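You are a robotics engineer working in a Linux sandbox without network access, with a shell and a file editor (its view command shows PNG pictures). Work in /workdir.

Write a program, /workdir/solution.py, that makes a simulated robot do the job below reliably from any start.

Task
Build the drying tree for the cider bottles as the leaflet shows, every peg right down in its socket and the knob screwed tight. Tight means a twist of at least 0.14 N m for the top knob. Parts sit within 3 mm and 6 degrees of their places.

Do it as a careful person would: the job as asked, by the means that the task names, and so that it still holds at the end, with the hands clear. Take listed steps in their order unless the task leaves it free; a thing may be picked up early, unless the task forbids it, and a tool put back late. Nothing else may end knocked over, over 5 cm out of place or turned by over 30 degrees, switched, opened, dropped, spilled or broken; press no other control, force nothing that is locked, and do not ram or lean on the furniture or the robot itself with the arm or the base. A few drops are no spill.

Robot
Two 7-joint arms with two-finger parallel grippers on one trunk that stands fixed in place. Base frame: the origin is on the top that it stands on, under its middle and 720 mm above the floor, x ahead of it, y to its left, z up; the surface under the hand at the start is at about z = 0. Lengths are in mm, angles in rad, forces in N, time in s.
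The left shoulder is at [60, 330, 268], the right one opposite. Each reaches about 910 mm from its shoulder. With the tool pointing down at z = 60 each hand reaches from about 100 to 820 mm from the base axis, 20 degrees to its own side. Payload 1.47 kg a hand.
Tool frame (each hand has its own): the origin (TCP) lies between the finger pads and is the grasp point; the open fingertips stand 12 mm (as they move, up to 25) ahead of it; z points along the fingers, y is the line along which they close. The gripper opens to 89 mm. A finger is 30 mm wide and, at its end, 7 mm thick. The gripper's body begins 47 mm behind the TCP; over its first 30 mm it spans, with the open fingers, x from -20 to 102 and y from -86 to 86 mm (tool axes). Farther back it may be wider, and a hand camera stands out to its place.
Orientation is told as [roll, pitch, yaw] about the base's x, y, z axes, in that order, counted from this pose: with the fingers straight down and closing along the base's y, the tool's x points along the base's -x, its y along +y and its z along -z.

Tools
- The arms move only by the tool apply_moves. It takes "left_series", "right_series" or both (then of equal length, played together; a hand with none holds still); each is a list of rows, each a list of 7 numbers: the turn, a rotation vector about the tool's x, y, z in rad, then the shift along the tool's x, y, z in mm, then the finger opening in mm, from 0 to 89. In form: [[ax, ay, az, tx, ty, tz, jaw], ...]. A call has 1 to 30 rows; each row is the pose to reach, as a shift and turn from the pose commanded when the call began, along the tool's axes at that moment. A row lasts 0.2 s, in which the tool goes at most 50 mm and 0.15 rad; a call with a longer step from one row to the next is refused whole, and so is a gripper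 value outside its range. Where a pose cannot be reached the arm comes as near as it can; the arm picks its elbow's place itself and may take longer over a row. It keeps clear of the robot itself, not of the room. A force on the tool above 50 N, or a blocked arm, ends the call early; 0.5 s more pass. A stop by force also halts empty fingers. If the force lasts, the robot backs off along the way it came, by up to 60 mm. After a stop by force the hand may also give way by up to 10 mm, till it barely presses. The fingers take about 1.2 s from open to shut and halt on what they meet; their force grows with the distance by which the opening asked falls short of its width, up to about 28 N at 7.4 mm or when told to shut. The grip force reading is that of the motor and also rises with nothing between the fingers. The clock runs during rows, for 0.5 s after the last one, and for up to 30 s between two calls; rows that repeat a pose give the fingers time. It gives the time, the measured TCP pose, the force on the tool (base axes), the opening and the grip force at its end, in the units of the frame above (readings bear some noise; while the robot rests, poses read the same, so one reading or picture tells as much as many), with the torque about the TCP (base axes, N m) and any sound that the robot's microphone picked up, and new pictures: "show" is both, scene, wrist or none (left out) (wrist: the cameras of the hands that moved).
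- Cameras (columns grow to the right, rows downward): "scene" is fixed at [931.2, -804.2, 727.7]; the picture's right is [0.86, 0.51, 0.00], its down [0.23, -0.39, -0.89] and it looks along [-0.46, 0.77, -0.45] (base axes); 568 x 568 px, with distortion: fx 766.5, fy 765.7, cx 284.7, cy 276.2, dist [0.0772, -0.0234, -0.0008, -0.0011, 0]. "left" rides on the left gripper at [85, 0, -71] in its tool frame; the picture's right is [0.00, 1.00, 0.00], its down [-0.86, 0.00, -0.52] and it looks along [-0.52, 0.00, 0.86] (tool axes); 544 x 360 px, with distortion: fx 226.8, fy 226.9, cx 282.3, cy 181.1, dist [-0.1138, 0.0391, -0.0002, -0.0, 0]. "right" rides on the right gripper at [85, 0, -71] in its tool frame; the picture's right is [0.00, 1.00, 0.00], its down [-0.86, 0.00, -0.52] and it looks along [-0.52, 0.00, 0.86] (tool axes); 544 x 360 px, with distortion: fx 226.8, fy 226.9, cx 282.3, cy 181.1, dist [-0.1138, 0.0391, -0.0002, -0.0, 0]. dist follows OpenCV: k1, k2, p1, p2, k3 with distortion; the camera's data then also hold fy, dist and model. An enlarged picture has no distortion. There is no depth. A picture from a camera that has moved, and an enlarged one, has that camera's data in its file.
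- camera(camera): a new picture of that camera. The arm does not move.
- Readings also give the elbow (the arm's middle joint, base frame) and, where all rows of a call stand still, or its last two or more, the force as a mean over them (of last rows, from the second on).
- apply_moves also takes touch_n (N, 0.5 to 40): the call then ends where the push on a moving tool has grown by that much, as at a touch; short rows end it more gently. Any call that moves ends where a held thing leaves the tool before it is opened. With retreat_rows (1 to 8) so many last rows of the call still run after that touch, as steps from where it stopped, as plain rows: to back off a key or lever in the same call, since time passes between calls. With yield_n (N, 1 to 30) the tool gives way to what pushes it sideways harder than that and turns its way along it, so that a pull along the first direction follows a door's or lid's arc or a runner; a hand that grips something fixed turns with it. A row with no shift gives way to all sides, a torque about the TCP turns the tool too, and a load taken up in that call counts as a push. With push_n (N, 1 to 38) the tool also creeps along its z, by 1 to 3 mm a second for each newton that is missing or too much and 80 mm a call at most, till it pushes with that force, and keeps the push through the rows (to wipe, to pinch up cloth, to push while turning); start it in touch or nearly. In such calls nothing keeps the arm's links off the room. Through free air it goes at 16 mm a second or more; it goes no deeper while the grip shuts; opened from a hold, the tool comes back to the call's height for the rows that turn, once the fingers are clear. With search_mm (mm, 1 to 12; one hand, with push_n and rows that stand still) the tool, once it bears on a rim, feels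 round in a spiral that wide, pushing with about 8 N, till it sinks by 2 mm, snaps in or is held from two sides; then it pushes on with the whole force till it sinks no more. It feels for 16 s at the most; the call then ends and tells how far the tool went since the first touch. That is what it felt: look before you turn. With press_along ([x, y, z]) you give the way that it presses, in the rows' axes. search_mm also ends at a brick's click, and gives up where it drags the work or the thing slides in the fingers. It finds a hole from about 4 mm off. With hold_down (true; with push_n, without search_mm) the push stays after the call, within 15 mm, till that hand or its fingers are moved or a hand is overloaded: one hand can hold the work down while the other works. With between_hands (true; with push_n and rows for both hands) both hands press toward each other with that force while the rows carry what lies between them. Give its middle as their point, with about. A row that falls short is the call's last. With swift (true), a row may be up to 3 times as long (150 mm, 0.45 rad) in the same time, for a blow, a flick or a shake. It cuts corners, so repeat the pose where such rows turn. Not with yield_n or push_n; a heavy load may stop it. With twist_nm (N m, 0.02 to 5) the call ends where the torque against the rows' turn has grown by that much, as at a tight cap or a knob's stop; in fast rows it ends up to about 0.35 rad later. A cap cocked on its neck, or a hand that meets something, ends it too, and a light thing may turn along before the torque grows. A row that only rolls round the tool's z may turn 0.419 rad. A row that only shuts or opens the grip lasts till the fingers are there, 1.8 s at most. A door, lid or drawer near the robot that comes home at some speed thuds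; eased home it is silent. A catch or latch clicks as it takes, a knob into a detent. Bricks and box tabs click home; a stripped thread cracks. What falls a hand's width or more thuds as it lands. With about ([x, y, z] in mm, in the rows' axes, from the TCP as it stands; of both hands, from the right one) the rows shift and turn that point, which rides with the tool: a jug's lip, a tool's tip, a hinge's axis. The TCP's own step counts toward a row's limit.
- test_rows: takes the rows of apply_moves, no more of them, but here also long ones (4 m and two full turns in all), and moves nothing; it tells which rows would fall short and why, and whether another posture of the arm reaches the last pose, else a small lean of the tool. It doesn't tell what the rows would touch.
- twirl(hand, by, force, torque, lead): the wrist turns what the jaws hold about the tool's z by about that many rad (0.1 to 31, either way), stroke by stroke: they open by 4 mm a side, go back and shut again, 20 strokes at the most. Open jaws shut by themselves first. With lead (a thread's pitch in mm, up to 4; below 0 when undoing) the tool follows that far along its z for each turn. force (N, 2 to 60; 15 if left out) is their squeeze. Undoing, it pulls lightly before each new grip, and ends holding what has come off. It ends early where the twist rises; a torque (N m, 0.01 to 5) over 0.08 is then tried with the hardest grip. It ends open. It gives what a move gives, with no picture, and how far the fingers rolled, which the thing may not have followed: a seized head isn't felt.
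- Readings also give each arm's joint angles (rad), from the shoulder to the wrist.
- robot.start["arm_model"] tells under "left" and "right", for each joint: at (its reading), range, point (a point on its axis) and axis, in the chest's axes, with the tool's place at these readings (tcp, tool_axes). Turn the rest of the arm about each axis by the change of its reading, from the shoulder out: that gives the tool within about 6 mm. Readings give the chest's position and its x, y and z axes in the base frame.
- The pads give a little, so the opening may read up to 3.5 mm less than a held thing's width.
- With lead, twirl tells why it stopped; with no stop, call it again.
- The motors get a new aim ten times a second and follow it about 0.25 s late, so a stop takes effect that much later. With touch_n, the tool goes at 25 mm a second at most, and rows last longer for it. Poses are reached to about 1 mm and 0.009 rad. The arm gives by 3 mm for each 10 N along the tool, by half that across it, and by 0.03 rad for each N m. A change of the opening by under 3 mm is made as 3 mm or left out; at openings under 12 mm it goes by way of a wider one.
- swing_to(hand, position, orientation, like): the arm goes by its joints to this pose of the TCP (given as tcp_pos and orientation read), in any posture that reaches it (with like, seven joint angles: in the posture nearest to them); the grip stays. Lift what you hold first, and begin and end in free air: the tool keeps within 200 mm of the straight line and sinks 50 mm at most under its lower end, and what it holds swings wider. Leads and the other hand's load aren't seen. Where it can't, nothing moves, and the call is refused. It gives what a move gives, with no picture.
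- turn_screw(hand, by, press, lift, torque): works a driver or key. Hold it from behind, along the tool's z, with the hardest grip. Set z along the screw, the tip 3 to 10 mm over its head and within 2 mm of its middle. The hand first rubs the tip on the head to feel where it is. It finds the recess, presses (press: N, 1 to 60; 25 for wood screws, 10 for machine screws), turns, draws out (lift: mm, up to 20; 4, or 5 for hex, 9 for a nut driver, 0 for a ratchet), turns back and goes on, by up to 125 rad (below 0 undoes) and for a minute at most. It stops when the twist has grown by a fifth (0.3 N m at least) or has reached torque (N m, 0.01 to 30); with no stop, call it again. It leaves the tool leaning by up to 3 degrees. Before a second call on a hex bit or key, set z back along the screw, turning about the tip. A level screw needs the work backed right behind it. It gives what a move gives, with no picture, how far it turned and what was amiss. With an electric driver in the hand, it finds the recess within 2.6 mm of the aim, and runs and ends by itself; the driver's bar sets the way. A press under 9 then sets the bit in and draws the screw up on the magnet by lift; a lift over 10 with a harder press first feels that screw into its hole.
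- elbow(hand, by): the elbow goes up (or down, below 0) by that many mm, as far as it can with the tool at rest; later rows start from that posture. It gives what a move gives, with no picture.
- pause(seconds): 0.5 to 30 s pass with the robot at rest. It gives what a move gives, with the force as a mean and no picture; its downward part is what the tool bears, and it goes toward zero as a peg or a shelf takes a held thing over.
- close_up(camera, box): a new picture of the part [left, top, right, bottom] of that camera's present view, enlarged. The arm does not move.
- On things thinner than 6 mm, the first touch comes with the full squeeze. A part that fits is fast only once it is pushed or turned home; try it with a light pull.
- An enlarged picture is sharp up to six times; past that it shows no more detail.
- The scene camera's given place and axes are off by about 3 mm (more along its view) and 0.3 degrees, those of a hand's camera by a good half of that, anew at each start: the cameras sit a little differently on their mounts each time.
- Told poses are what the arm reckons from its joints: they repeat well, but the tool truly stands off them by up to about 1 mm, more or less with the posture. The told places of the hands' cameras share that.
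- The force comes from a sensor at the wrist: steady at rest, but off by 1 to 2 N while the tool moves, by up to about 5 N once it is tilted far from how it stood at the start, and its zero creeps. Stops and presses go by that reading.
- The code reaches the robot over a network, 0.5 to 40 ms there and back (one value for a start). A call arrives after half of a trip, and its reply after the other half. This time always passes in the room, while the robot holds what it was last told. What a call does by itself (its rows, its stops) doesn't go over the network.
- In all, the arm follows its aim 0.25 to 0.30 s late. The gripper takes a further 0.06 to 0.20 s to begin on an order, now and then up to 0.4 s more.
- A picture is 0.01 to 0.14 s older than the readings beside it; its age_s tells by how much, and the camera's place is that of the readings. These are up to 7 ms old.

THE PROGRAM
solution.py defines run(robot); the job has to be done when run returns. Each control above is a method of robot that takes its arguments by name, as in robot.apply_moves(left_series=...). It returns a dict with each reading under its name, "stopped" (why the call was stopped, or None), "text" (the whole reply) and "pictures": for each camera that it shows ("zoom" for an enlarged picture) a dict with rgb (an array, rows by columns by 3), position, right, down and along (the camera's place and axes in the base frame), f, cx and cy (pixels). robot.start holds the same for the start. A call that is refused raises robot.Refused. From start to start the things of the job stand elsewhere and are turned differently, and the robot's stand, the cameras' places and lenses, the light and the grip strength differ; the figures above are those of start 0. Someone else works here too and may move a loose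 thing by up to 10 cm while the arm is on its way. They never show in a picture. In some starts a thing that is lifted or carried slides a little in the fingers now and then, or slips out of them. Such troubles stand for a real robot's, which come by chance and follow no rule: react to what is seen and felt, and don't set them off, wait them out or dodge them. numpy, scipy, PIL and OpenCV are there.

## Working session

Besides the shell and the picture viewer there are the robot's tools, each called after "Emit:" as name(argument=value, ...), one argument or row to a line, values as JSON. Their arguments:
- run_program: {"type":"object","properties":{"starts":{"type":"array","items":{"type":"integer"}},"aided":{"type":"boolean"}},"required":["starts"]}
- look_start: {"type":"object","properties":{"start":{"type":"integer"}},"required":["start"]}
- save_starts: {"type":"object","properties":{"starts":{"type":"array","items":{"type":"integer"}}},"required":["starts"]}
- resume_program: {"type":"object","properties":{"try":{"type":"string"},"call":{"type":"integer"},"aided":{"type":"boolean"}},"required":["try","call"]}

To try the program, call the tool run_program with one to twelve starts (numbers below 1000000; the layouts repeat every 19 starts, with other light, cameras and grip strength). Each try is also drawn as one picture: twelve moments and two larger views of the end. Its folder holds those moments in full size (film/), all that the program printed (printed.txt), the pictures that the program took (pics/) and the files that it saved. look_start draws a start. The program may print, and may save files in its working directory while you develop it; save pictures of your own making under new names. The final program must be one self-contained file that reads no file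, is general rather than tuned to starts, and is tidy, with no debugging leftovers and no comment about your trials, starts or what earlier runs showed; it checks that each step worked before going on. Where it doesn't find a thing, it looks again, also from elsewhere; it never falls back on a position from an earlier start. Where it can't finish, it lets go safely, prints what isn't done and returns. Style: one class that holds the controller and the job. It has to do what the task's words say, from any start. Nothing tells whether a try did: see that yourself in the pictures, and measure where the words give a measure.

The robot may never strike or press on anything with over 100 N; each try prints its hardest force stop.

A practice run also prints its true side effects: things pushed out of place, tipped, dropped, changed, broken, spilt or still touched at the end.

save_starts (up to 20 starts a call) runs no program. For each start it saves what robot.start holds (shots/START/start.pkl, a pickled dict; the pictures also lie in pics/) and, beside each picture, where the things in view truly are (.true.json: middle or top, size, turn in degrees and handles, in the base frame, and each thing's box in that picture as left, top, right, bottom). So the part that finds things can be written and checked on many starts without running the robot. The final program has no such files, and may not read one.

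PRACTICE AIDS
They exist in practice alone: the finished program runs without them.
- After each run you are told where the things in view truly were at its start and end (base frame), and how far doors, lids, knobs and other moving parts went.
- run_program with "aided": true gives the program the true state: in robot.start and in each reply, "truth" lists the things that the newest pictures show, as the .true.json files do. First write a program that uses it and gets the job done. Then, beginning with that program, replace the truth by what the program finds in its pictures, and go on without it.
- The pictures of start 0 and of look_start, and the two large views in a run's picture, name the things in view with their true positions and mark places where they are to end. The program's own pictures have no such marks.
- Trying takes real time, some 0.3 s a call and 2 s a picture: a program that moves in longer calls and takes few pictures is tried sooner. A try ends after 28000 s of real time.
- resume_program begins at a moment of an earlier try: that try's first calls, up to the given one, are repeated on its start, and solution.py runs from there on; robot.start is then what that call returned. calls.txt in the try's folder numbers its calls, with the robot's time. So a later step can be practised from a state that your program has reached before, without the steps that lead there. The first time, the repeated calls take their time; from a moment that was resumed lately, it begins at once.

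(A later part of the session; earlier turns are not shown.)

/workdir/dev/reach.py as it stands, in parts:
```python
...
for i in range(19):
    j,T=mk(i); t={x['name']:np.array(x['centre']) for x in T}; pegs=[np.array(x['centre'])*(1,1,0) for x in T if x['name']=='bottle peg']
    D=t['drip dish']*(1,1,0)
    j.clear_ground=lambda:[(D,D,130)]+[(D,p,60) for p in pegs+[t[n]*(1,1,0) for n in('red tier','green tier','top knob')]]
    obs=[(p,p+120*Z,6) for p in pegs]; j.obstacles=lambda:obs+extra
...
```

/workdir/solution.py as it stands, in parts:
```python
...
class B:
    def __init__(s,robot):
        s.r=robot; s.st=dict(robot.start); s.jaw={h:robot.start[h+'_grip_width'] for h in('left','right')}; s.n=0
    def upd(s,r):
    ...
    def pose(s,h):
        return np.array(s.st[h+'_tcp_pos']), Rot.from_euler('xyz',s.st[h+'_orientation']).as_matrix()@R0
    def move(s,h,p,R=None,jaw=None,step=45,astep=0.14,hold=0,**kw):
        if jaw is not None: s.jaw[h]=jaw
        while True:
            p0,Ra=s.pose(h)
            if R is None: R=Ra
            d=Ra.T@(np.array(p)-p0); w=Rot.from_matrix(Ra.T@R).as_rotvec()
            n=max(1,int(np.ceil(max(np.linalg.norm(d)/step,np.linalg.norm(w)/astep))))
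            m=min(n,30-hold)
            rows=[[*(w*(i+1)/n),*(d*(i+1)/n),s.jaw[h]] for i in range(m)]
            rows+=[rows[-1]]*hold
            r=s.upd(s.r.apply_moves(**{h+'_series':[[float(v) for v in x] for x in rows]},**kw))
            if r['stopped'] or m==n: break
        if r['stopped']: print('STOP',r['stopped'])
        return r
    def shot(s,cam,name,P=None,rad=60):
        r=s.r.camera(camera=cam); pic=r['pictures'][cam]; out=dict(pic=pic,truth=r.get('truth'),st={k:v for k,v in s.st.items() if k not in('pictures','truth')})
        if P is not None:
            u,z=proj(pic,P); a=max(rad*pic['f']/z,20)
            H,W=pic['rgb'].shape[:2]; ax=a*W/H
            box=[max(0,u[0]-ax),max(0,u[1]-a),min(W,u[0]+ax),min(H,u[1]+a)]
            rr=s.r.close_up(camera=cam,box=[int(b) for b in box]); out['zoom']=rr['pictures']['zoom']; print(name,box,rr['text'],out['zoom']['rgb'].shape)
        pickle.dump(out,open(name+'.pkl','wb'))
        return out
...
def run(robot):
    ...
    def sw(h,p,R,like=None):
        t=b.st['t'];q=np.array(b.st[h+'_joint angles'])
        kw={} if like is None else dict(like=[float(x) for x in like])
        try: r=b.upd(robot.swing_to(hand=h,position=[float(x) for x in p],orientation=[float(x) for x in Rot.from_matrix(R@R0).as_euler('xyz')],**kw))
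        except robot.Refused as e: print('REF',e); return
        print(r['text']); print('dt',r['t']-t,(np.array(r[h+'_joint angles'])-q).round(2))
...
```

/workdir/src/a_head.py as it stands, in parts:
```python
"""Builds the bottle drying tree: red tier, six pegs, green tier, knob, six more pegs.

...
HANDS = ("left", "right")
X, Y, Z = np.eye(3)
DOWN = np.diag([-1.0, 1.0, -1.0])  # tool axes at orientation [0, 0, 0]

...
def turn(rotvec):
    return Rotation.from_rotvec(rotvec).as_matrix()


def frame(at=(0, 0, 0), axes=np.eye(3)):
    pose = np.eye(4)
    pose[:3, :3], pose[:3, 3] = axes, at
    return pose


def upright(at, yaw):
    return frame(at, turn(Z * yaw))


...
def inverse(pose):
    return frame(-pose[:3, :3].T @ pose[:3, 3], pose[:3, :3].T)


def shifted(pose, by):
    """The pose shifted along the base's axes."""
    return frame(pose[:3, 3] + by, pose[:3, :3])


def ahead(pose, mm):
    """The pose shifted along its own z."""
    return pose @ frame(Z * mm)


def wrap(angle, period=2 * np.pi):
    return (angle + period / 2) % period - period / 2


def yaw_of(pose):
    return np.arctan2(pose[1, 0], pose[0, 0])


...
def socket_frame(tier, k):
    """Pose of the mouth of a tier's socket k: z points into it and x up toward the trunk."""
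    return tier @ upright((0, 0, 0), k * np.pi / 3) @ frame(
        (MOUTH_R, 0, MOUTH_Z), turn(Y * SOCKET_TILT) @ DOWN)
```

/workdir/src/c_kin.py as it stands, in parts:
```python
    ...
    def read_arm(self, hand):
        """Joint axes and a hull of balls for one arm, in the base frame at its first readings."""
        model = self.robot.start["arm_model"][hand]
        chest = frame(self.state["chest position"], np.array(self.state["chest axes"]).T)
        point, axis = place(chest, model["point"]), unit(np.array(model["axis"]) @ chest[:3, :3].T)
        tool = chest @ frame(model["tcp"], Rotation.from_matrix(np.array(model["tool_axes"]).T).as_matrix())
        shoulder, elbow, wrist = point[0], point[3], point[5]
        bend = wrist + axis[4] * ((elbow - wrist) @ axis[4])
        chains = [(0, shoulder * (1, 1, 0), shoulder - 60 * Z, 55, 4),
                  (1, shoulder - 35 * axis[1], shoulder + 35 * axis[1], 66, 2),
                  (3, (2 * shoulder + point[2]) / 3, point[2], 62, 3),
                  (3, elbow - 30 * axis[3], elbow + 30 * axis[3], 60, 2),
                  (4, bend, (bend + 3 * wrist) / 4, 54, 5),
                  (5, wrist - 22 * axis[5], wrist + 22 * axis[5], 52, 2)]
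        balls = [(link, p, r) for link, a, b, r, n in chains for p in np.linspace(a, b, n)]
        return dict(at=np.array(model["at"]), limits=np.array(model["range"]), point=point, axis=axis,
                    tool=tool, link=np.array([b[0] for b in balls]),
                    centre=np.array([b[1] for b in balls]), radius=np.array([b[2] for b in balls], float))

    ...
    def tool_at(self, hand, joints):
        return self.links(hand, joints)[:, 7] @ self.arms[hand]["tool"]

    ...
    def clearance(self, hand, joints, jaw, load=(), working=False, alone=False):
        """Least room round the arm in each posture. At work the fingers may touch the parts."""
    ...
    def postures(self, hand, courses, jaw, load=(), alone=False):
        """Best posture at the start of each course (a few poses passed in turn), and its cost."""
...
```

```bash
cd /workdir
cat > src/d_move.py <<'E'

    # ------------------------------------------------------------------ moving

    def call(self, control, **arguments):
        reply = getattr(self.robot, control)(**arguments)
        self.state.update(reply)
        return reply

    def pose(self, hand):
        axes = Rotation.from_euler("xyz", self.state[hand + "_orientation"]).as_matrix() @ DOWN
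        return frame(self.state[hand + "_tcp_pos"], axes)

    def joints(self, hand):
        return np.array(self.state[hand + "_joint angles"])

    def force(self, hand):
        return np.array(self.state[hand + "_contact_force"])

    def line(self, hand, goal, pace=30.0, settle=0, **options):
        """Goes straight to the goal at pace mm a row. Returns why it stopped early, or None."""
        step = inverse(self.pose(hand)) @ goal
        shift, spin = step[:3, 3], Rotation.from_matrix(step[:3, :3]).as_rotvec()
        count = int(np.clip(np.ceil(max(np.linalg.norm(shift) / pace, np.linalg.norm(spin) / 0.12)),
                            1, 30 - settle))
        shares = [*np.arange(1, count + 1) / count] + [1.0] * settle
        rows = [[*(share * spin).tolist(), *(share * shift).tolist(), float(self.jaw[hand])] for share in shares]
        return self.call("apply_moves", **{hand + "_series": rows}, **options)["stopped"]

    def set_jaw(self, hand, opening):
        """Opens or shuts the fingers and returns their opening."""
        self.jaw[hand] = opening
        self.call("apply_moves", **{hand + "_series": [[0.0] * 6 + [float(opening)]] * 2})
        return self.state[hand + "_grip_width"]

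    def route(self, hand, goal, load):
        """Postures that lead to the goal posture with room all along the way, or None."""
        start, jaw = self.joints(hand), self.jaw[hand]
        ends = self.clearance(hand, np.array([start, goal]), jaw, load)
        shares = np.linspace(0, 1, 13)[:, None]

        def flaws(routes):
            legs = routes[:, :-1, None] * (1 - shares) + routes[:, 1:, None] * shares
            ways = legs.reshape(len(routes), -1, 7)
            room = self.clearance(hand, ways.reshape(-1, 7), jaw, load).reshape(ways.shape[:2])
            gone = np.cumsum(np.linalg.norm(np.diff(ways, axis=1, prepend=ways[:, :1]), axis=2), 1)
            wanted = np.minimum(35, np.minimum(ends[0] - 4 + 25 * gone, ends[1] - 4 + 25 * (gone[:, -1:] - gone)))
            return np.maximum(0, wanted - room).max(1) + 0.5 * gone[:, -1], (wanted - room).max(1)

        best, best_cost, best_lack = np.array([start, goal]), np.inf, np.inf
        for attempt in range(8):
            if attempt == 0:
                routes = np.linspace(start, goal, 4)[None]
            else:
                routes = np.repeat(best[None], 40, 0)
                spread = self.dice.uniform(0.1, 1, (40, 1, 1)) * (0.4, 0.4, 0.2, 0.4, 0.3, 0.4, 0.5)
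                routes[:, 1:3] += spread * (self.dice.normal(size=(40, 1, 7)) + 0.6 * self.dice.normal(size=(40, 2, 7)))
                limits = self.arms[hand]["limits"]
                routes[:, 1:3] = np.clip(routes[:, 1:3], limits[:, 0] + 0.15, limits[:, 1] - 0.15)
            cost, lack = flaws(routes)
            i = cost.argmin()
            if cost[i] < best_cost:
                best, best_cost, best_lack = routes[i], cost[i], lack[i]
            if best_lack <= 0:
                return best[1:] if attempt else best[-1:]
        return best[1:] if best_lack < 12 else None

    def swing(self, hand, goal, joints, splits=2):
        """Goes by the joints to a posture; a way that the robot finds too curved is taken in halves."""
        try:
            return self.call("swing_to", hand=hand, position=goal[:3, 3].tolist(), like=joints.tolist(),
                             orientation=Rotation.from_matrix(goal[:3, :3] @ DOWN).as_euler("xyz").tolist())["stopped"]
        except self.robot.Refused:
            if not splits:
                return "refused"
        half = (self.joints(hand) + joints) / 2
        return (self.swing(hand, self.tool_at(hand, half)[0], half, splits - 1)
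                or self.swing(hand, goal, joints, splits - 1))

    def travel(self, hand, goal, joints, load=()):
        """Takes the hand through free air to the goal, in the given posture."""
        route = self.route(hand, joints, load)
        if route is None:
            return "no route"
        for via in route[:-1]:
            stopped = self.swing(hand, self.tool_at(hand, via)[0], via)
            if stopped:
                return stopped
        return self.swing(hand, goal, joints)
E
cat > dev/p1_init.py <<'E'


class J:
    def __init__(self, robot):
        self.robot, self.state = robot, dict(robot.start)
        self.jaw = {h: 89.0 for h in HANDS}
        self.arms = {h: self.read_arm(h) for h in HANDS}
        self.dice = np.random.default_rng(0)
        self.obs={}
    def obstacles(self): return [c for v in self.obs.values() for c in v]
    def clear_ground(self): return self.ground
E
cat > dev/p1.py <<'E'

LOG=open('log.txt','w')
np.set_printoptions(suppress=True,precision=2,linewidth=200)
def log(*a): print(*a,file=LOG,flush=True)
import pickle
class D(J):
    def call(s,control,**a):
        try: r=J.call(s,control,**a)
        except s.robot.Refused as e: log('REFUSED',control,e); raise
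        h=a.get('hand') or ('left' if 'left_series' in a else 'right')
        if h+'_tcp_pos' in r:
            extra=[l for l in r['text'].split('\n') if not l.startswith(('left_','right_','chest','t:'))]
            log(' ',r['t'],control[:5],h[0],{k:v for k,v in a.items() if 'series' not in k and k not in('hand','like','orientation','position')},r[h+'_tcp_pos'],r[h+'_orientation'],'F',r[h+'_contact_force'],'M',r[h+'_moment'],'w',r[h+'_grip_width'],r[h+'_grasp_force'],r['stopped'] or '',extra or '')
        return r
    def T(s,n): return [t for t in s.state['truth'] if t['name']==n]
    def go(s,h,courses,load=()):
        q,c=s.postures(h,courses,s.jaw[h],load); i=c.argmin(); log('go',h,c[i],q[i],courses[i][0][:3,3]); r=s.travel(h,courses[i][0],q[i],load); log('  ->',r,s.joints(h)); return i
    def shot(s,cam,name,P=None,rad=60):
        pic=s.call('camera',camera=cam)['pictures'][cam]; out=dict(pic=pic,truth=s.state['truth'],st={k:v for k,v in s.state.items() if k not in('pictures','truth')})
        if P is not None:
            d=P-pic['position']; z=d@pic['along']; u=np.array([d@pic['right'],d@pic['down']])/z*pic['f']+[pic['cx'],pic['cy']]; a=max(rad*pic['f']/z,20)
            H,W=pic['rgb'].shape[:2]; ax=a*W/H
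            out['zoom']=s.call('close_up',camera=cam,box=[int(b) for b in(max(0,u[0]-ax),max(0,u[1]-a),min(W,u[0]+ax),min(H,u[1]+a))])['pictures']['zoom']
        pickle.dump(out,open(name+'.pkl','wb'))
def run(robot):
    s=D(robot); g=lambda n,i=0: upright(np.array(s.T(n)[i]['centre'])*(1,1,0),np.radians(s.T(n)[i]['yaw']))
    dish,red,green,knob=[g(n) for n in('drip dish','red tier','green tier','top knob')]; pegs=[g('bottle peg',i)[:3,3] for i in range(12)]; Dp=dish[:3,3]
    s.ground=[(Dp,Dp,130)]+[(Dp,p,60) for p in pegs+[red[:3,3],green[:3,3],knob[:3,3]]]
    tier=lambda T:[(T[:3,3],T[:3,3]+115*Z,21),(T[:3,3]+10*Z,T[:3,3]+11*Z,55)]
    s.obs={i:[(p,p+120*Z,6)] for i,p in enumerate(pegs)}; s.obs.update(red=tier(red),green=tier(green),dish=[(Dp,Dp+50*Z,21)])
    rolls=np.arange(12)*np.pi/6
    park=lambda h:s.go(h,[[frame((300,470 if h=='left' else -470,400),turn(Z*r)@DOWN)] for r in rolls])
    def put_tier(h,name,T,goal):
        C=[[T@frame(Z*z,turn(Z*(r+np.pi/6))@DOWN) for z in(190,100)] for r in rolls[::2]]
        i=s.go(h,C); s.line(h,C[i][1]); s.line(h,C[i][1]); s.set_jaw(h,0); G=inverse(s.pose(h))@T; del s.obs[name]
        s.line(h,shifted(s.pose(h),150*Z),settle=3); log(s.T(name+' tier'))
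        load=[(0,0,75,55),(0,0,30,25)]
        C=[[goal@upright(Z*z,r)@inverse(G) for z in(70,25)] for r in rolls[::2]]
        i=s.go(h,C,load); s.shot(h,name+'_hover',goal[:3,3]+50*Z,100); s.line(h,C[i][1]); s.line(h,C[i][1],settle=3); log(s.T(name+' tier'),goal[:3,3])
        s.line(h,shifted(C[i][1],-28*Z),pace=2,touch_n=6); log('want',shifted(C[i][1],-25*Z)[:3,3]); s.call('pause',seconds=0.5,); 
        s.line(h,s.pose(h),settle=6,push_n=15)
        s.set_jaw(h,70); s.line(h,shifted(s.pose(h),80*Z)); s.shot(h,name+'_on',goal[:3,3]+50*Z,80); log(s.T(name+' tier'),s.T('drip dish')); s.obs[name]=tier(goal)
    park('left'); R=dish@upright(50*Z,0); put_tier('right','red',red,R)
    def put_peg(h,j,tierT,k):
        s.set_jaw(h,30); C=[[frame(pegs[j]+Z*z,turn(Z*r)@DOWN) for z in(170,111)] for r in rolls]
        i=s.go(h,C); s.shot(h,f'peg{j}_pre',pegs[j]+80*Z,60); s.line(h,C[i][1]); s.line(h,C[i][1]); s.set_jaw(h,0); del s.obs[j]; s.line(h,shifted(s.pose(h),50*Z),pace=10); s.line(h,shifted(s.pose(h),90*Z),settle=3)
        load=[(0,0,z,8) for z in range(30,106,15)]; S=socket_frame(tierT,k)
        C=[[ahead(S@upright((0,0,0),r),z) for z in(-145,-110)] for r in rolls]
        i=s.go(h,C,load); s.line(h,C[i][1]); s.line(h,C[i][1],settle=3); s.shot(h,f'peg{j}_in',S[:3,3],70); log(s.T('bottle peg')[j],S[:3,3])
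        for d in(12,24,45):
            if s.line(h,ahead(C[i][1],d),pace=2,touch_n=6): break
        log('depth',(inverse(S)@s.pose(h))[:3,3]+105*Z); s.call('pause',seconds=0.5)
        s.line(h,s.pose(h),settle=6,push_n=15); log('depth',(inverse(S)@s.pose(h))[:3,3]+105*Z,s.T('drip dish'))
        s.set_jaw(h,30); s.line(h,ahead(s.pose(h),-60)); s.shot(h,f'peg{j}_done',S[:3,3],80); log(s.T('bottle peg')[j]); s.obs[j]=[(S[:3,3],ahead(S,-90)[:3,3],6)]
    az=lambda T,a:int(np.argmin([abs(wrap(yaw_of(T)+k*np.pi/3-a)) for k in range(6)]))
    put_peg('right',2,R,az(R,-1.0)); put_peg('right',1,R,az(R,-2.1))
    park('right'); Gn=R@upright(115*Z,np.pi/6); put_tier('left','green',green,Gn)
    h='left'; s.set_jaw(h,70); C=[[knob@frame(Z*z,turn(Z*(r+np.pi/12))@DOWN) for z in(110,38)] for r in rolls]
    i=s.go(h,C); s.line(h,C[i][1]); s.line(h,C[i][1]); s.set_jaw(h,0); s.line(h,shifted(s.pose(h),80*Z),settle=3)
    C=[[Gn@frame(Z*z,turn(Z*r)@DOWN) for z in(210,170)] for r in rolls]
    i=s.go(h,C,[(0,0,20,25)]); s.line(h,C[i][1]); s.line(h,C[i][1],settle=3); s.shot(h,'knob_pre',Gn[:3,3]+125*Z,50)
    s.line(h,shifted(C[i][1],-20*Z),pace=2,touch_n=4); s.call('pause',seconds=0.5); log(s.T('top knob'))
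    for _ in range(3):
        r=s.call('twirl',hand=h,by=20,force=20,torque=0.25,lead=2); log(s.T('top knob'),s.T('drip dish'),s.T('green tier'))
    s.line(h,shifted(s.pose(h),60*Z)); s.shot('scene','knob_done',Gn[:3,3]+125*Z,50)
    put_peg('left',6,Gn,az(Gn,1.0))
E
cat src/a_head.py dev/p1_init.py src/c_kin.py src/d_move.py dev/p1.py > solution.py
```

```text
(no output)
```

Emit:
run_program(
  starts=[18],
  aided=true,
)

```text
start 18: the program ran to its end; ended at 334 s after 135 calls; force stops 0; side effects: none; picture: runs/006_start18/film.png
truly, at the start (base frame, mm): drip dish middle [428.0, 28.0, 35.0], turned -11.0 degrees; red tier middle [273.0, -261.0, 68.0], turned 43.0 degrees; green tier middle [654.0, 158.0, 63.0], turned -124.0 degrees; bottle peg middle [106.0, -169.0, 66.0], turned 37.0 degrees; bottle peg middle [147.0, -138.0, 66.0], turned 37.0 degrees; bottle peg middle [189.0, -107.0, 66.0], turned 37.0 degrees; bottle peg middle [75.0, -128.0, 66.0], turned 37.0 degrees; bottle peg middle [116.0, -96.0, 66.0], turned 37.0 degrees; bottle peg middle [158.0, -65.0, 66.0], turned 37.0 degrees; bottle peg middle [471.0, 326.0, 66.0], turned 40.0 degrees; bottle peg middle [510.0, 360.0, 66.0], turned 40.0 degrees; bottle peg middle [550.0, 393.0, 66.0], turned 40.0 degrees; bottle peg middle [437.0, 366.0, 66.0], turned 40.0 degrees; bottle peg middle [477.0, 399.0, 66.0], turned 40.0 degrees; bottle peg middle [516.0, 433.0, 66.0], turned 40.0 degrees; top knob middle [673.0, 349.0, 18.0], turned 73.0 degrees
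truly, at the end (base frame, mm): drip dish middle [428.0, 28.0, 35.0], turned -11.0 degrees; red tier middle [428.0, 28.0, 118.0], turned -14.0 degrees; green tier middle [428.0, 28.0, 228.0], turned -101.0 degrees; bottle peg middle [106.0, -169.0, 66.0], turned 37.0 degrees; bottle peg middle [376.0, -26.0, 136.0], turned -91.0 degrees; bottle peg middle [449.0, -41.0, 131.0], turned -30.0 degrees; bottle peg middle [75.0, -128.0, 66.0], turned 37.0 degrees; bottle peg middle [116.0, -96.0, 66.0], turned 37.0 degrees; bottle peg middle [158.0, -65.0, 66.0], turned 37.0 degrees; bottle peg middle [441.0, 91.0, 236.0], turned 24.0 degrees; bottle peg middle [510.0, 360.0, 66.0], turned 40.0 degrees; bottle peg middle [550.0, 393.0, 66.0], turned 40.0 degrees; bottle peg middle [477.0, 399.0, 66.0], turned 40.0 degrees; bottle peg middle [516.0, 433.0, 66.0], turned 40.0 degrees; top knob middle [428.0, 28.0, 298.0], turned 93.0 degrees; peg rack middle [494.0, 380.0, 15.0], turned 40.0 degrees
```

```bash
cd /workdir; sed -e "s/'size': \[[^]]*\], //g; s/'name': //g; s/'foot_top_z'/z/g; s/'//g" runs/006_start18/log.txt | grep -v -E "^ +[0-9.]+ swing|^  -> None" | cut -c1-330 | head -135
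```

```text
go left 8.437897788159292e-07 [-0.53 -0.63  0.    2.1   0.    1.67 -0.  ] [300. 470. 400.]
go right 6.7191843316231115 [ 1.01 -1.09 -0.59  2.82 -0.53  1.36 -0.44] [ 273. -261.  190.]
  8.2 apply r {} [273.1, -260.9, 99.9] [-0.005, 0.002, -1.866] F [-0.2, -0.2, -0.2] M [0.03, -0.03, 0.02] w 88.8 0.0  ["right joints allow a turn about the tools z of: [4.538, -2.967]"]
  8.9 apply r {} [272.9, -261.0, 99.9] [0.005, 0.005, -1.866] F [-0.2, 0.0, 0.0] M [0.01, -0.03, 0.01] w 88.8 0.0  ["right joints allow a turn about the tools z of: [4.538, -2.967]"]
  10.9 apply r {} [273.0, -260.9, 100.0] [0.005, 0.007, -1.871] F [0.0, -0.3, 0.1] M [0.05, -0.02, 0.01] w 42.0 27.0  ["right joints allow a turn about the tools z of: [4.538, -2.967]"]
  13.1 apply r {} [273.4, -259.9, 250.6] [0.005, 0.007, -1.871] F [0.0, 0.2, -1.5] M [-0.02, 0.0, 0.0] w 42.0 27.2  ["right joints allow a turn about the tools z of: [4.712, -3.665]"]
[{red tier, centre: [273.0, -260.0, 218.0], yaw: 43.0, tilt: 0, z: [151.0, 286.0]}]
go right 1.731913365138486 [ 0.77  0.15 -0.    1.88 -0.01  1.1   0.45] [428.08  28.06 220.  ]
  16.3 apply r {} [427.1, 27.7, 175.4] [0.005, 0.007, -2.817] F [0.0, 0.3, -0.8] M [-0.03, -0.02, 0.01] w 42.0 26.8  ["right joints allow a turn about the tools z of: [2.618, -3.491]"]
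  17.7 apply r {} [428.4, 27.2, 174.8] [0.005, 0.007, -2.817] F [-0.1, 0.0, -1.4] M [0.0, -0.03, 0.02] w 42.0 27.2  ["right joints allow a turn about the tools z of: [2.618, -3.491]"]
[{red tier, centre: [429.0, 27.0, 142.0], yaw: -11.0, tilt: 0, z: [75.0, 210.0]}] [428.  28.  50.]
  21.4 apply r {touch_n: 6} [428.0, 28.5, 150.1] [0.005, 0.007, -2.809] F [0.0, -0.1, 0.4] M [0.01, 0.01, 0.01] w 42.0 27.3 stopped in row 14 (right hand): the force on the tool changed by as much as was asked; the commanded pose now lies on the rows line, as far along as the tool got ["right joints allow a turn about the tools 
want [428.08  28.06 150.  ]
  22.4 pause r {seconds: 0.5} [428.1, 28.5, 150.1] [0.005, 0.005, -2.808] F [-0.1, -0.1, 0.4] M [0.0, 0.01, 0.01] w 42.0 26.7  
  24.3 apply r {push_n: 15} [428.2, 28.6, 150.1] [0.005, 0.005, -2.81] F [-4.9, -5.1, 12.7] M [-0.15, 0.2, -0.02] w 42.0 26.1  ["right joints allow a turn about the tools z of: [2.618, -3.665]"]
  26.3 apply r {} [427.9, 28.3, 150.1] [0.005, 0.005, -2.808] F [-0.1, 0.0, 0.2] M [0.01, -0.01, 0.01] w 69.9 0.0  ["right joints allow a turn about the tools z of: [2.618, -3.665]"]
  27.5 apply r {} [427.8, 27.8, 222.4] [0.005, 0.005, -2.808] F [-0.3, -0.4, -0.1] M [0.07, -0.04, 0.0] w 69.9 0.2  ["right joints allow a turn about the tools z of: [2.618, -3.491]"]
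[{red tier, centre: [428.0, 28.0, 118.0], yaw: -10.0, tilt: 0, z: [50.0, 185.0]}] [{drip dish, centre: [428.0, 28.0, 35.0], yaw: -11.0, tilt: 0, z: [0.0, 70.0]}]
  29.1 apply r {} [428.0, 28.0, 222.8] [0.005, 0.005, -2.808] F [-0.2, -0.1, 0.0] M [0.01, -0.03, 0.01] w 30.0 0.1  ["right joints allow a turn about the tools z of: [2.618, -3.491]"]
go right 2.12301759871253 [ 1.05 -0.72 -0.    2.82 -0.    1.04 -0.  ] [ 189. -107.  170.]
  32.1 apply r {} [189.7, -106.8, 111.2] [-0.002, -0.002, -2.091] F [0.3, -0.1, -0.4] M [0.03, 0.03, 0.01] w 30.0 0.0  ["right joints allow a turn about the tools z of: [3.84, -3.84]"]
  32.9 apply r {} [188.6, -106.9, 111.3] [-0.004, -0.002, -2.091] F [-0.1, 0.0, 0.0] M [0.01, -0.02, 0.01] w 30.0 0.0  ["right joints allow a turn about the tools z of: [3.84, -3.84]"]
  34.5 apply r {} [188.5, -106.8, 110.1] [-0.004, -0.002, -2.091] F [-0.1, -0.2, 0.0] M [0.04, -0.02, -0.01] w 12.0 27.7  ["right joints allow a turn about the tools z of: [3.84, -3.84]"]
  36.3 apply r {} [188.1, -107.4, 161.1] [-0.004, -0.002, -2.091] F [-0.2, -0.2, -0.3] M [0.03, -0.04, 0.0] w 12.0 27.9  ["right joints allow a turn about the tools z of: [4.189, -4.189]"]
  38.2 apply r {} [187.7, -107.2, 250.4] [-0.004, -0.002, -2.091] F [0.0, 0.1, 0.0] M [0.0, 0.0, 0.0] w 12.0 27.5  ["right joints allow a turn about the tools z of: [4.189, -4.363]"]
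go right 0.3369466517258045 [0.25 0.05 0.01 2.1  0.68 1.14 0.11] [469.99 -93.94 213.88]
  44.6 apply r {} [463.4, -75.7, 184.8] [-0.546, -0.291, 3.031] F [-0.2, 0.0, -0.3] M [0.07, -0.04, -0.02] w 12.0 27.6  ["right joints allow a turn about the tools z of: [2.967, -3.142]"]
  46.0 apply r {} [464.1, -74.6, 184.8] [-0.546, -0.291, 3.031] F [-0.1, 0.0, -0.1] M [0.05, -0.03, -0.01] w 12.0 27.8  ["right joints allow a turn about the tools z of: [2.967, -3.142]"]
{bottle peg, centre: [456.0, -51.0, 149.0], yaw: -29.0, tilt: 35, z: [95.0, 203.0]} [442.91 -15.3   95.1 ]
  47.8 apply r {touch_n: 6} [461.1, -69.5, 176.7] [-0.548, -0.292, 3.034] F [-0.1, -1.0, 2.5] M [0.11, 0.02, 0.03] w 12.0 28.1  ["right joints allow a turn about the tools z of: [2.967, -3.142]"]
  49.4 apply r {touch_n: 6} [460.7, -67.9, 173.8] [-0.543, -0.288, 3.033] F [0.5, 0.6, -0.7] M [0.05, -0.06, -0.06] w 12.0 28.1 stopped in row 5 (right hand): the force on the tool changed by as much as was asked; the commanded pose now lies on the rows line, as far along as the tool got ["right joints allow a turn about the too
depth [-0.34 -0.3   8.69]
  50.4 pause r {seconds: 0.5} [460.4, -67.9, 174.0] [-0.543, -0.284, 3.033] F [0.4, -0.1, -0.1] M [0.01, -0.08, -0.06] w 12.0 27.9  
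  52.4 apply r {push_n: 15} [461.0, -62.8, 166.6] [-0.545, -0.283, 3.032] F [1.2, -5.7, 8.9] M [0.04, 0.05, 0.04] w 12.0 28.1  ["right joints allow a turn about the tools z of: [2.967, -3.142]"]
depth [-0.6   1.64 17.29] [{drip dish, centre: [428.0, 28.0, 35.0], yaw: -11.0, tilt: 0, z: [0.0, 70.0]}]
  54.2 apply r {} [460.9, -62.9, 166.6] [-0.545, -0.283, 3.032] F [-0.2, 0.1, 0.2] M [0.03, -0.04, -0.01] w 29.6 0.0  ["right joints allow a turn about the tools z of: [2.967, -3.142]"]
  55.4 apply r {} [468.8, -92.2, 210.0] [-0.543, -0.291, 3.032] F [-0.1, 0.3, -0.2] M [0.02, -0.03, 0.0] w 29.6 0.0  ["right joints allow a turn about the tools z of: [2.967, -3.142]"]
{bottle peg, centre: [452.0, -39.0, 131.0], yaw: -27.0, tilt: 36, z: [77.0, 184.0]}
  56.4 apply r {} [468.9, -91.9, 209.8] [-0.543, -0.291, 3.032] F [0.0, 0.2, 0.2] M [0.01, -0.03, 0.01] w 29.6 0.1  ["right joints allow a turn about the tools z of: [2.967, -3.142]"]
go right 3.5229515050118785 [ 0.84 -1.    0.29  2.93  0.26  1.21 -0.14] [ 147. -138.  170.]
  61.0 apply r {} [146.9, -137.7, 110.8] [0.0, -0.007, -2.096] F [0.4, -0.3, -0.2] M [0.05, 0.06, 0.0] w 29.6 0.1  ["right joints allow a turn about the tools z of: [2.094, -4.014]"]
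  61.8 apply r {} [147.1, -138.7, 110.8] [-0.005, 0.002, -2.096] F [-0.1, 0.2, 0.0] M [-0.03, -0.01, 0.0] w 29.6 0.1  ["right joints allow a turn about the tools z of: [2.094, -4.014]"]
  63.4 apply r {} [147.1, -138.7, 110.8] [-0.005, 0.002, -2.096] F [0.2, 0.1, 0.0] M [-0.01, 0.0, 0.01] w 12.0 28.2  ["right joints allow a turn about the tools z of: [2.094, -4.014]"]
  65.2 apply r {} [146.4, -138.6, 161.4] [-0.007, 0.002, -2.096] F [0.0, 0.0, -0.4] M [-0.01, 0.0, 0.01] w 12.0 28.2  ["right joints allow a turn about the tools z of: [2.967, -4.363]"]
  66.9 apply r {} [146.5, -138.3, 251.5] [-0.005, 0.002, -2.096] F [-0.2, 0.2, -0.1] M [-0.02, -0.03, 0.0] w 12.0 27.3  ["right joints allow a turn about the tools z of: [4.363, -4.538]"]
go right 2.097668759997492 [ 0.16 -0.73  0.64  2.82  1.05  0.51  1.21] [343.39 -69.33 213.88]
  72.5 apply r {} [356.7, -53.4, 185.1] [-0.545, -0.291, 1.979] F [-0.1, -0.1, -0.1] M [0.04, -0.07, 0.0] w 12.0 27.9  ["right joints allow a turn about the tools z of: [2.094, -5.934]"]
  73.8 apply r {} [356.1, -54.4, 185.9] [-0.545, -0.291, 1.988] F [0.0, 0.2, 0.0] M [0.01, -0.07, 0.0] w 12.0 27.9  ["right joints allow a turn about the tools z of: [2.094, -5.934]"]
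{bottle peg, centre: [373.0, -35.0, 149.0], yaw: -88.0, tilt: 35, z: [95.0, 203.0]} [397.95  -6.57  95.1 ]
  76.0 apply r {touch_n: 6} [360.8, -50.5, 177.3] [-0.545, -0.291, 1.988] F [-0.4, 0.0, 0.3] M [0.02, -0.09, 0.0] w 12.0 27.8 stopped in row 7 (right hand): the force on the tool changed by as much as was asked; the commanded pose now lies on the rows line, as far along as the tool got ["right joints allow a turn about the tools
depth [0.02 0.78 4.67]
  77.0 pause r {seconds: 0.5} [360.8, -50.5, 177.3] [-0.545, -0.291, 1.988] F [0.1, 0.2, 0.4] M [0.01, -0.05, 0.01] w 12.0 28.1  
  79.0 apply r {push_n: 15} [362.6, -47.8, 173.5] [-0.545, -0.291, 1.988] F [-5.9, -5.6, 10.0] M [-0.04, 0.07, 0.06] w 12.0 28.3  ["right joints allow a turn about the tools z of: [2.094, -5.934]"]
depth [0.48 0.37 9.63] [{drip dish, centre: [428.0, 28.0, 35.0], yaw: -11.0, tilt: 0, z: [0.0, 70.0]}]
  80.8 apply r {} [362.5, -48.0, 173.4] [-0.543, -0.291, 1.988] F [0.0, 0.1, 0.2] M [0.02, -0.05, 0.02] w 29.6 0.1  ["right joints allow a turn about the tools z of: [2.094, -5.934]"]
  82.5 apply r {} [340.9, -71.5, 218.7] [-0.543, -0.291, 1.988] F [0.2, 0.1, 0.1] M [0.02, -0.03, 0.02] w 29.6 0.1  ["right joints allow a turn about the tools z of: [1.92, -5.76]"]
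{bottle peg, centre: [379.0, -29.0, 137.0], yaw: -88.0, tilt: 35, z: [83.0, 191.0]}
go right 1.0476737371790378e-06 [-0.53 -0.63 -0.    2.1  -0.    1.67 -0.  ] [ 300. -470.  400.]
go left 3.9803175641170223 [ 0.28  0.54 -0.    1.41  0.    1.19 -0.31] [654. 158. 190.]
  88.0 apply l {} [655.1, 158.5, 101.6] [0.002, 0.002, 2.548] F [0.4, -0.1, 0.3] M [0.01, 0.06, -0.01] w 88.8 0.1  ["left joints allow a turn about the tools z of: [3.142, -3.84]"]
  88.8 apply l {} [652.9, 157.0, 98.9] [-0.005, -0.003, 2.548] F [0.4, -0.3, 0.1] M [0.06, 0.06, 0.0] w 88.8 0.1  ["left joints allow a turn about the tools z of: [3.142, -3.84]"]
  90.8 apply l {} [653.0, 157.4, 98.7] [-0.004, -0.003, 2.548] F [0.4, 0.1, 0.5] M [-0.02, 0.07, -0.01] w 42.0 27.1  ["left joints allow a turn about the tools z of: [3.142, -3.84]"]
  93.0 apply l {} [653.2, 157.8, 249.0] [-0.005, -0.003, 2.548] F [0.3, -0.2, -1.3] M [0.03, 0.05, -0.01] w 42.0 26.7  ["left joints allow a turn about the tools z of: [2.967, -3.491]"]
[{green tier, centre: [653.0, 158.0, 213.0], yaw: -124.0, tilt: 0, z: [150.0, 275.0]}]
go left 1.9538073107571665 [ 0.69 -0.01 -0.    1.74 -0.    1.41  0.5 ] [427.31  27.06 333.7 ]
  99.0 apply l {} [427.5, 25.9, 289.4] [-0.003, -0.004, 2.949] F [0.1, -0.1, -1.2] M [0.01, 0.02, -0.01] w 42.0 26.3  ["left joints allow a turn about the tools z of: [3.491, -2.443]"]
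  100.4 apply l {} [427.5, 26.7, 289.0] [-0.003, -0.004, 2.949] F [0.3, 0.0, -1.2] M [-0.01, 0.05, -0.01] w 42.0 26.7  ["left joints allow a turn about the tools z of: [3.491, -2.443]"]
[{green tier, centre: [428.0, 27.0, 253.0], yaw: -101.0, tilt: 0, z: [190.0, 315.0]}] [428.  28. 165.]
  104.3 apply l {touch_n: 6} [427.9, 27.0, 264.1] [-0.007, -0.004, 2.95] F [0.0, 0.6, 0.5] M [0.1, 0.04, 0.0] w 42.0 26.8 stopped in row 15 (left hand): the force on the tool changed by as much as was asked; the commanded pose now lies on the rows line, as far along as the tool got ["left joints allow a turn about the tools z of
want [427.31  27.06 263.7 ]
  105.4 pause r {seconds: 0.5} [300.6, -469.6, 400.3] [0.0, 0.001, 2.618] F [0.1, 0.3, -0.2] M [-0.03, 0.01, 0.0] w 29.6 0.1  
  107.3 apply l {push_n: 15} [429.2, 25.9, 264.0] [-0.007, 0.005, 2.951] F [-1.1, 1.9, 13.4] M [0.31, 0.06, 0.01] w 42.0 27.3  ["left joints allow a turn about the tools z of: [3.491, -2.443]"]
  109.3 apply l {} [429.0, 25.8, 264.1] [-0.007, 0.005, 2.951] F [0.2, -0.2, 0.2] M [0.03, 0.02, -0.01] w 69.9 0.0  ["left joints allow a turn about the tools z of: [3.491, -2.443]"]
  110.5 apply l {} [428.2, 27.1, 334.2] [-0.006, -0.004, 2.952] F [0.2, -0.1, 0.1] M [0.01, 0.03, -0.01] w 69.9 0.0  ["left joints allow a turn about the tools z of: [3.491, -2.443]"]
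[{green tier, centre: [428.0, 28.0, 228.0], yaw: -101.0, tilt: 0, z: [165.0, 290.0]}] [{drip dish, centre: [428.0, 28.0, 35.0], yaw: -11.0, tilt: 0, z: [0.0, 70.0]}]
  111.5 apply l {} [428.2, 27.1, 334.0] [-0.006, -0.004, 2.952] F [0.4, 0.0, 0.1] M [0.01, 0.05, -0.01] w 69.9 0.0  ["left joints allow a turn about the tools z of: [3.491, -2.443]"]
go left 0.07128596436228815 [-0.03  0.6  -0.    1.55  0.    0.99 -1.11] [673. 349. 110.]
  118.5 apply l {} [673.1, 350.0, 37.5] [0.002, 0.005, 2.066] F [0.2, -0.2, 0.1] M [0.04, 0.02, 0.0] w 69.9 0.0  ["left joints allow a turn about the tools z of: [2.443, -4.712]"]
  119.3 apply l {} [673.0, 349.0, 38.5] [-0.002, -0.004, 2.058] F [0.1, -0.3, 0.0] M [0.05, 0.01, -0.01] w 69.9 0.0  ["left joints allow a turn about the tools z of: [2.443, -4.712]"]
  121.6 apply l {} [672.9, 348.9, 38.5] [-0.002, -0.004, 2.058] F [-0.1, -0.4, 0.2] M [0.05, 0.01, -0.01] w 36.4 27.0  ["left joints allow a turn about the tools z of: [2.443, -4.712]"]
  123.4 apply l {} [673.1, 349.2, 118.6] [-0.002, -0.002, 2.058] F [0.2, -0.4, -0.2] M [0.05, 0.03, 0.0] w 36.4 27.6  ["left joints allow a turn about the tools z of: [2.269, -4.538]"]
go left 0.47269641053179956 [ 0.69  0.01 -0.    1.61  0.    1.52 -0.03] [428.  28. 375.]
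  131.2 apply l {} [427.0, 26.8, 334.1] [0.003, 0.0, 2.428] F [-0.1, -0.2, -0.2] M [0.02, -0.02, 0.0] w 36.4 26.9  ["left joints allow a turn about the tools z of: [2.967, -2.967]"]
  132.6 apply l {} [428.2, 28.1, 335.8] [0.003, 0.0, 2.428] F [0.3, -0.2, -0.2] M [0.03, 0.04, -0.01] w 36.4 27.2  ["left joints allow a turn about the tools z of: [2.967, -2.967]"]
  134.7 apply l {touch_n: 4} [428.4, 28.1, 327.2] [-0.002, 0.003, 2.419] F [-0.1, 0.1, 0.6] M [0.07, 0.08, -0.01] w 36.4 27.0 stopped in row 7 (left hand): the force on the tool changed by as much as was asked; the commanded pose now lies on the rows line, as far along as the tool got ["left joints allow a turn about the tools z
  135.7 pause r {seconds: 0.5} [300.4, -469.7, 400.1] [0.0, 0.001, 2.618] F [0.1, 0.3, 0.1] M [-0.03, 0.0, 0.0] w 29.6 0.1  
[{top knob, centre: [428.0, 28.0, 307.0], yaw: 94.0, tilt: 0, z: [289.0, 325.0]}]
  202.4 twirl l {by: 20, force: 20, torque: 0.25, lead: 2} [428.2, 29.2, 323.5] [-0.007, 0.002, -0.197] F [0.0, -0.5, 0.0] M [0.08, -0.01, 0.0] w 54.3 0.1  [fingers rolled: 18.326, strokes: 7]
[{top knob, centre: [428.0, 28.0, 303.0], yaw: 125.0, tilt: 0, z: [285.0, 321.0]}] [{drip dish, centre: [428.0, 28.0, 35.0], yaw: -11.0, tilt: 0, z: [0.0, 70.0]}] [{green tier, centre: [428.0, 28.0, 228.0], yaw: -108.0, tilt: 0, z: [165.0, 290.0]}]
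  267.8 twirl l {by: 20, force: 20, torque: 0.25, lead: 2} [427.5, 28.4, 319.4] [0.0, -0.002, -0.195] F [-0.1, -0.5, 0.1] M [0.08, -0.02, 0.0] w 54.3 0.2  [fingers rolled: 15.708, strokes: 6]
[{top knob, centre: [428.0, 28.0, 299.0], yaw: -55.0, tilt: 0, z: [281.0, 317.0]}] [{drip dish, centre: [428.0, 28.0, 35.0], yaw: -11.0, tilt: 0, z: [0.0, 70.0]}] [{green tier, centre: [428.0, 28.0, 228.0], yaw: -108.0, tilt: 0, z: [165.0, 290.0]}]
  303.3 twirl l {by: 20, force: 20, torque: 0.25, lead: 2} [427.4, 28.5, 317.8] [0.0, -0.009, 2.072] F [-0.1, -0.3, -0.2] M [0.03, -0.01, 0.0] w 54.3 0.0 the twist at the wrist rose to the torque asked for [fingers rolled: 3.7, strokes: 4, stopped: the twist at the wrist rose to the torque asked for]
[{top knob, centre: [428.0, 28.0, 298.0], yaw: 89.0, tilt: 0, z: [280.0, 316.0]}] [{drip dish, centre: [428.0, 28.0, 35.0], yaw: -11.0, tilt: 0, z: [0.0, 70.0]}] [{green tier, centre: [428.0, 28.0, 228.0], yaw: -105.0, tilt: 0, z: [165.0, 290.0]}]
  304.2 apply l {} [427.1, 28.6, 377.8] [-0.003, -0.004, 2.072] F [-0.2, -0.1, -0.3] M [0.0, -0.04, 0.0] w 0.8 1.3  ["left joints allow a turn about the tools z of: [2.618, -3.316]"]
  305.9 apply l {} [427.2, 28.6, 378.1] [0.005, -0.007, 2.072] F [-0.1, -0.4, -0.2] M [0.05, -0.02, 0.0] w 30.0 0.1  ["left joints allow a turn about the tools z of: [2.618, -3.316]"]
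go left 0.5945919606637895 [ 0.01 -0.12  0.    2.35  0.    0.91  0.01] [471. 326. 170.]
  311.9 apply l {} [471.5, 325.5, 111.5] [-0.002, -0.002, 3.142] F [0.2, -0.4, 0.0] M [0.04, 0.01, 0.0] w 30.0 0.1  ["left joints allow a turn about the tools z of: [2.967, -2.967]"]
  312.6 apply l {} [470.8, 326.8, 110.2] [0.007, 0.009, 3.14] F [0.0, -0.4, -0.1] M [0.06, -0.01, 0.0] w 30.0 0.0  ["left joints allow a turn about the tools z of: [2.967, -2.967]"]
  314.2 apply l {} [470.8, 326.7, 110.1] [0.007, 0.009, 3.14] F [-0.1, -0.4, -0.2] M [0.06, -0.01, 0.0] w 11.6 27.9  ["left joints allow a turn about the tools z of: [2.967, -2.967]"]
  316.0 apply l {} [471.4, 326.7, 160.7] [0.007, 0.002, 3.14] F [0.0, -0.3, -0.4] M [0.04, -0.01, 0.0] w 11.6 27.9  ["left joints allow a turn about the tools z of: [2.967, -2.967]"]
  318.0 apply l {} [470.7, 326.7, 250.1] [0.007, 0.0, 3.14] F [0.1, -0.4, -0.5] M [0.06, 0.0, -0.01] w 11.6 28.0  ["left joints allow a turn about the tools z of: [3.142, -3.142]"]
go left 0.3152938657458265 [ 0.11 -0.19 -0.    2.05  0.62  1.38 -0.24] [452.61 154.6  328.88]
  320.4 apply l {} [448.3, 135.1, 299.7] [0.611, 0.0, 2.95] F [0.1, -0.6, 0.0] M [0.06, 0.0, -0.01] w 11.6 27.8  ["left joints allow a turn about the tools z of: [2.793, -3.316]"]
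  321.8 apply l {} [449.2, 135.3, 300.5] [0.611, 0.0, 2.95] F [-0.1, -0.6, -0.2] M [0.04, -0.02, 0.01] w 11.6 28.0  ["left joints allow a turn about the tools z of: [2.793, -3.316]"]
{bottle peg, centre: [444.0, 110.0, 264.0], yaw: 24.0, tilt: 35, z: [210.0, 318.0]} [436.74  72.96 210.1 ]
  323.8 apply l {touch_n: 6} [448.4, 129.1, 291.5] [0.613, 0.0, 2.948] F [-0.1, 0.9, 2.9] M [0.0, 0.02, -0.02] w 11.6 27.7  ["left joints allow a turn about the tools z of: [2.793, -3.316]"]
  325.8 apply l {touch_n: 6} [447.0, 122.9, 283.3] [0.613, 0.005, 2.951] F [0.5, 3.4, 6.7] M [-0.03, 0.01, 0.0] w 11.6 27.7  ["left joints allow a turn about the tools z of: [2.793, -3.316]"]
  328.5 apply l {touch_n: 6} [444.9, 115.2, 272.7] [0.606, -0.002, 2.953] F [0.7, -0.4, 0.9] M [-0.01, -0.1, 0.06] w 11.6 27.8 stopped in row 11 (left hand): the force on the tool changed by as much as was asked; the commanded pose now lies on the rows line, as far along as the tool got ["left joints allow a turn about the tools
depth [ 0.66  0.05 29.04]
  329.6 pause r {seconds: 0.5} [300.3, -469.9, 400.0] [0.0, 0.001, 2.618] F [-0.5, 0.7, 0.0] M [-0.1, -0.08, 0.01] w 29.6 0.0  
  331.5 apply l {push_n: 15} [446.7, 114.2, 272.2] [0.613, 0.002, 2.952] F [0.7, 6.4, 13.9] M [-0.14, 0.07, -0.02] w 11.6 27.8  ["left joints allow a turn about the tools z of: [2.793, -3.316]"]
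depth [ 0.9  -1.91 29.82] [{drip dish, centre: [428.0, 28.0, 35.0], yaw: -11.0, tilt: 0, z: [0.0, 70.0]}]
  333.3 apply l {} [446.6, 114.5, 272.4] [0.611, 0.0, 2.951] F [-0.3, -0.7, 0.0] M [0.06, -0.04, 0.02] w 29.6 0.1  ["left joints allow a turn about the tools z of: [2.793, -3.316]"]
  334.3 apply l {} [450.0, 144.3, 313.3] [0.602, -0.004, 2.948] F [0.0, -0.8, 0.0] M [0.07, -0.01, -0.01] w 29.6 0.0  ["left joints allow a turn about the tools z of: [2.793, -3.316]"]
{bottle peg, centre: [441.0, 91.0, 236.0], yaw: 24.0, tilt: 35, z: [182.0, 290.0]}
```

View /workdir/runs/006_start18/film.png

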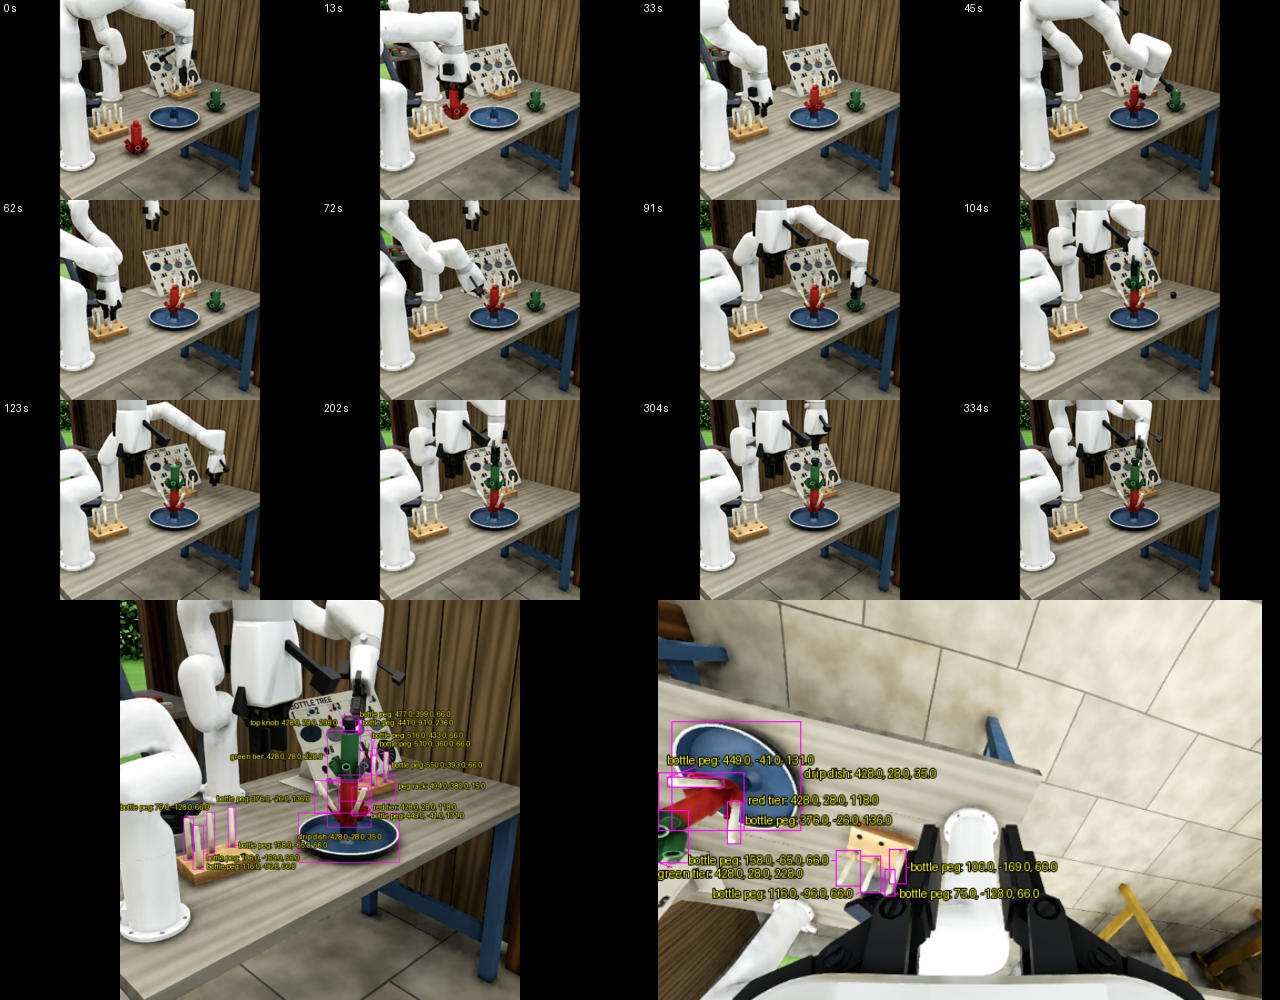

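```bash
cd /workdir
grep -n -E "^[0-9]+ 7[6-9]\.|^[0-9]+ 8[0-2]\." runs/006_start18/calls.txt
python3 - <<'E'
s=open('dev/p1.py').read()
s=s[:s.index('def run(robot)')]
s=s.replace("if not l.startswith(('left_','right_','chest','t:'))","if not l.startswith(('left','right','chest','t:'))").replace("r['stopped'] or ''","(r['stopped'] or '')[:60]")
open('dev/dbg0.py','w').write(s)
E
cat > dev/p2.py <<'E'
def run(robot):
    s=D.__new__(D); s.robot=robot; s.state=dict(robot.start); s.jaw=dict(left=89,right=0); h='right'
    log(list(robot.start.keys()))
    P0=s.pose(h)
    def rep():
        log('   moved',(inverse(P0)@s.pose(h))[:3,3],'Ftool',s.pose(h)[:3,:3].T@s.force(h),[(t['centre'],t['yaw'],t['tilt']) for t in [s.T('bottle peg')[1]]+s.T('drip dish')+s.T('red tier')])
    for f in (15,20,25,30,35,38):
        s.line(h,s.pose(h),settle=15,push_n=f); rep()
E
cat src/a_head.py dev/p1_init.py src/c_kin.py src/d_move.py dev/dbg0.py dev/p2.py > solution.py
```

```text
61:61 76.0 s apply_moves
62:62 77.0 s pause
63:63 79.0 s apply_moves
64:64 80.8 s apply_moves
65:65 82.5 s apply_moves
66:66 82.6 s camera
67:67 82.6 s close_up
```

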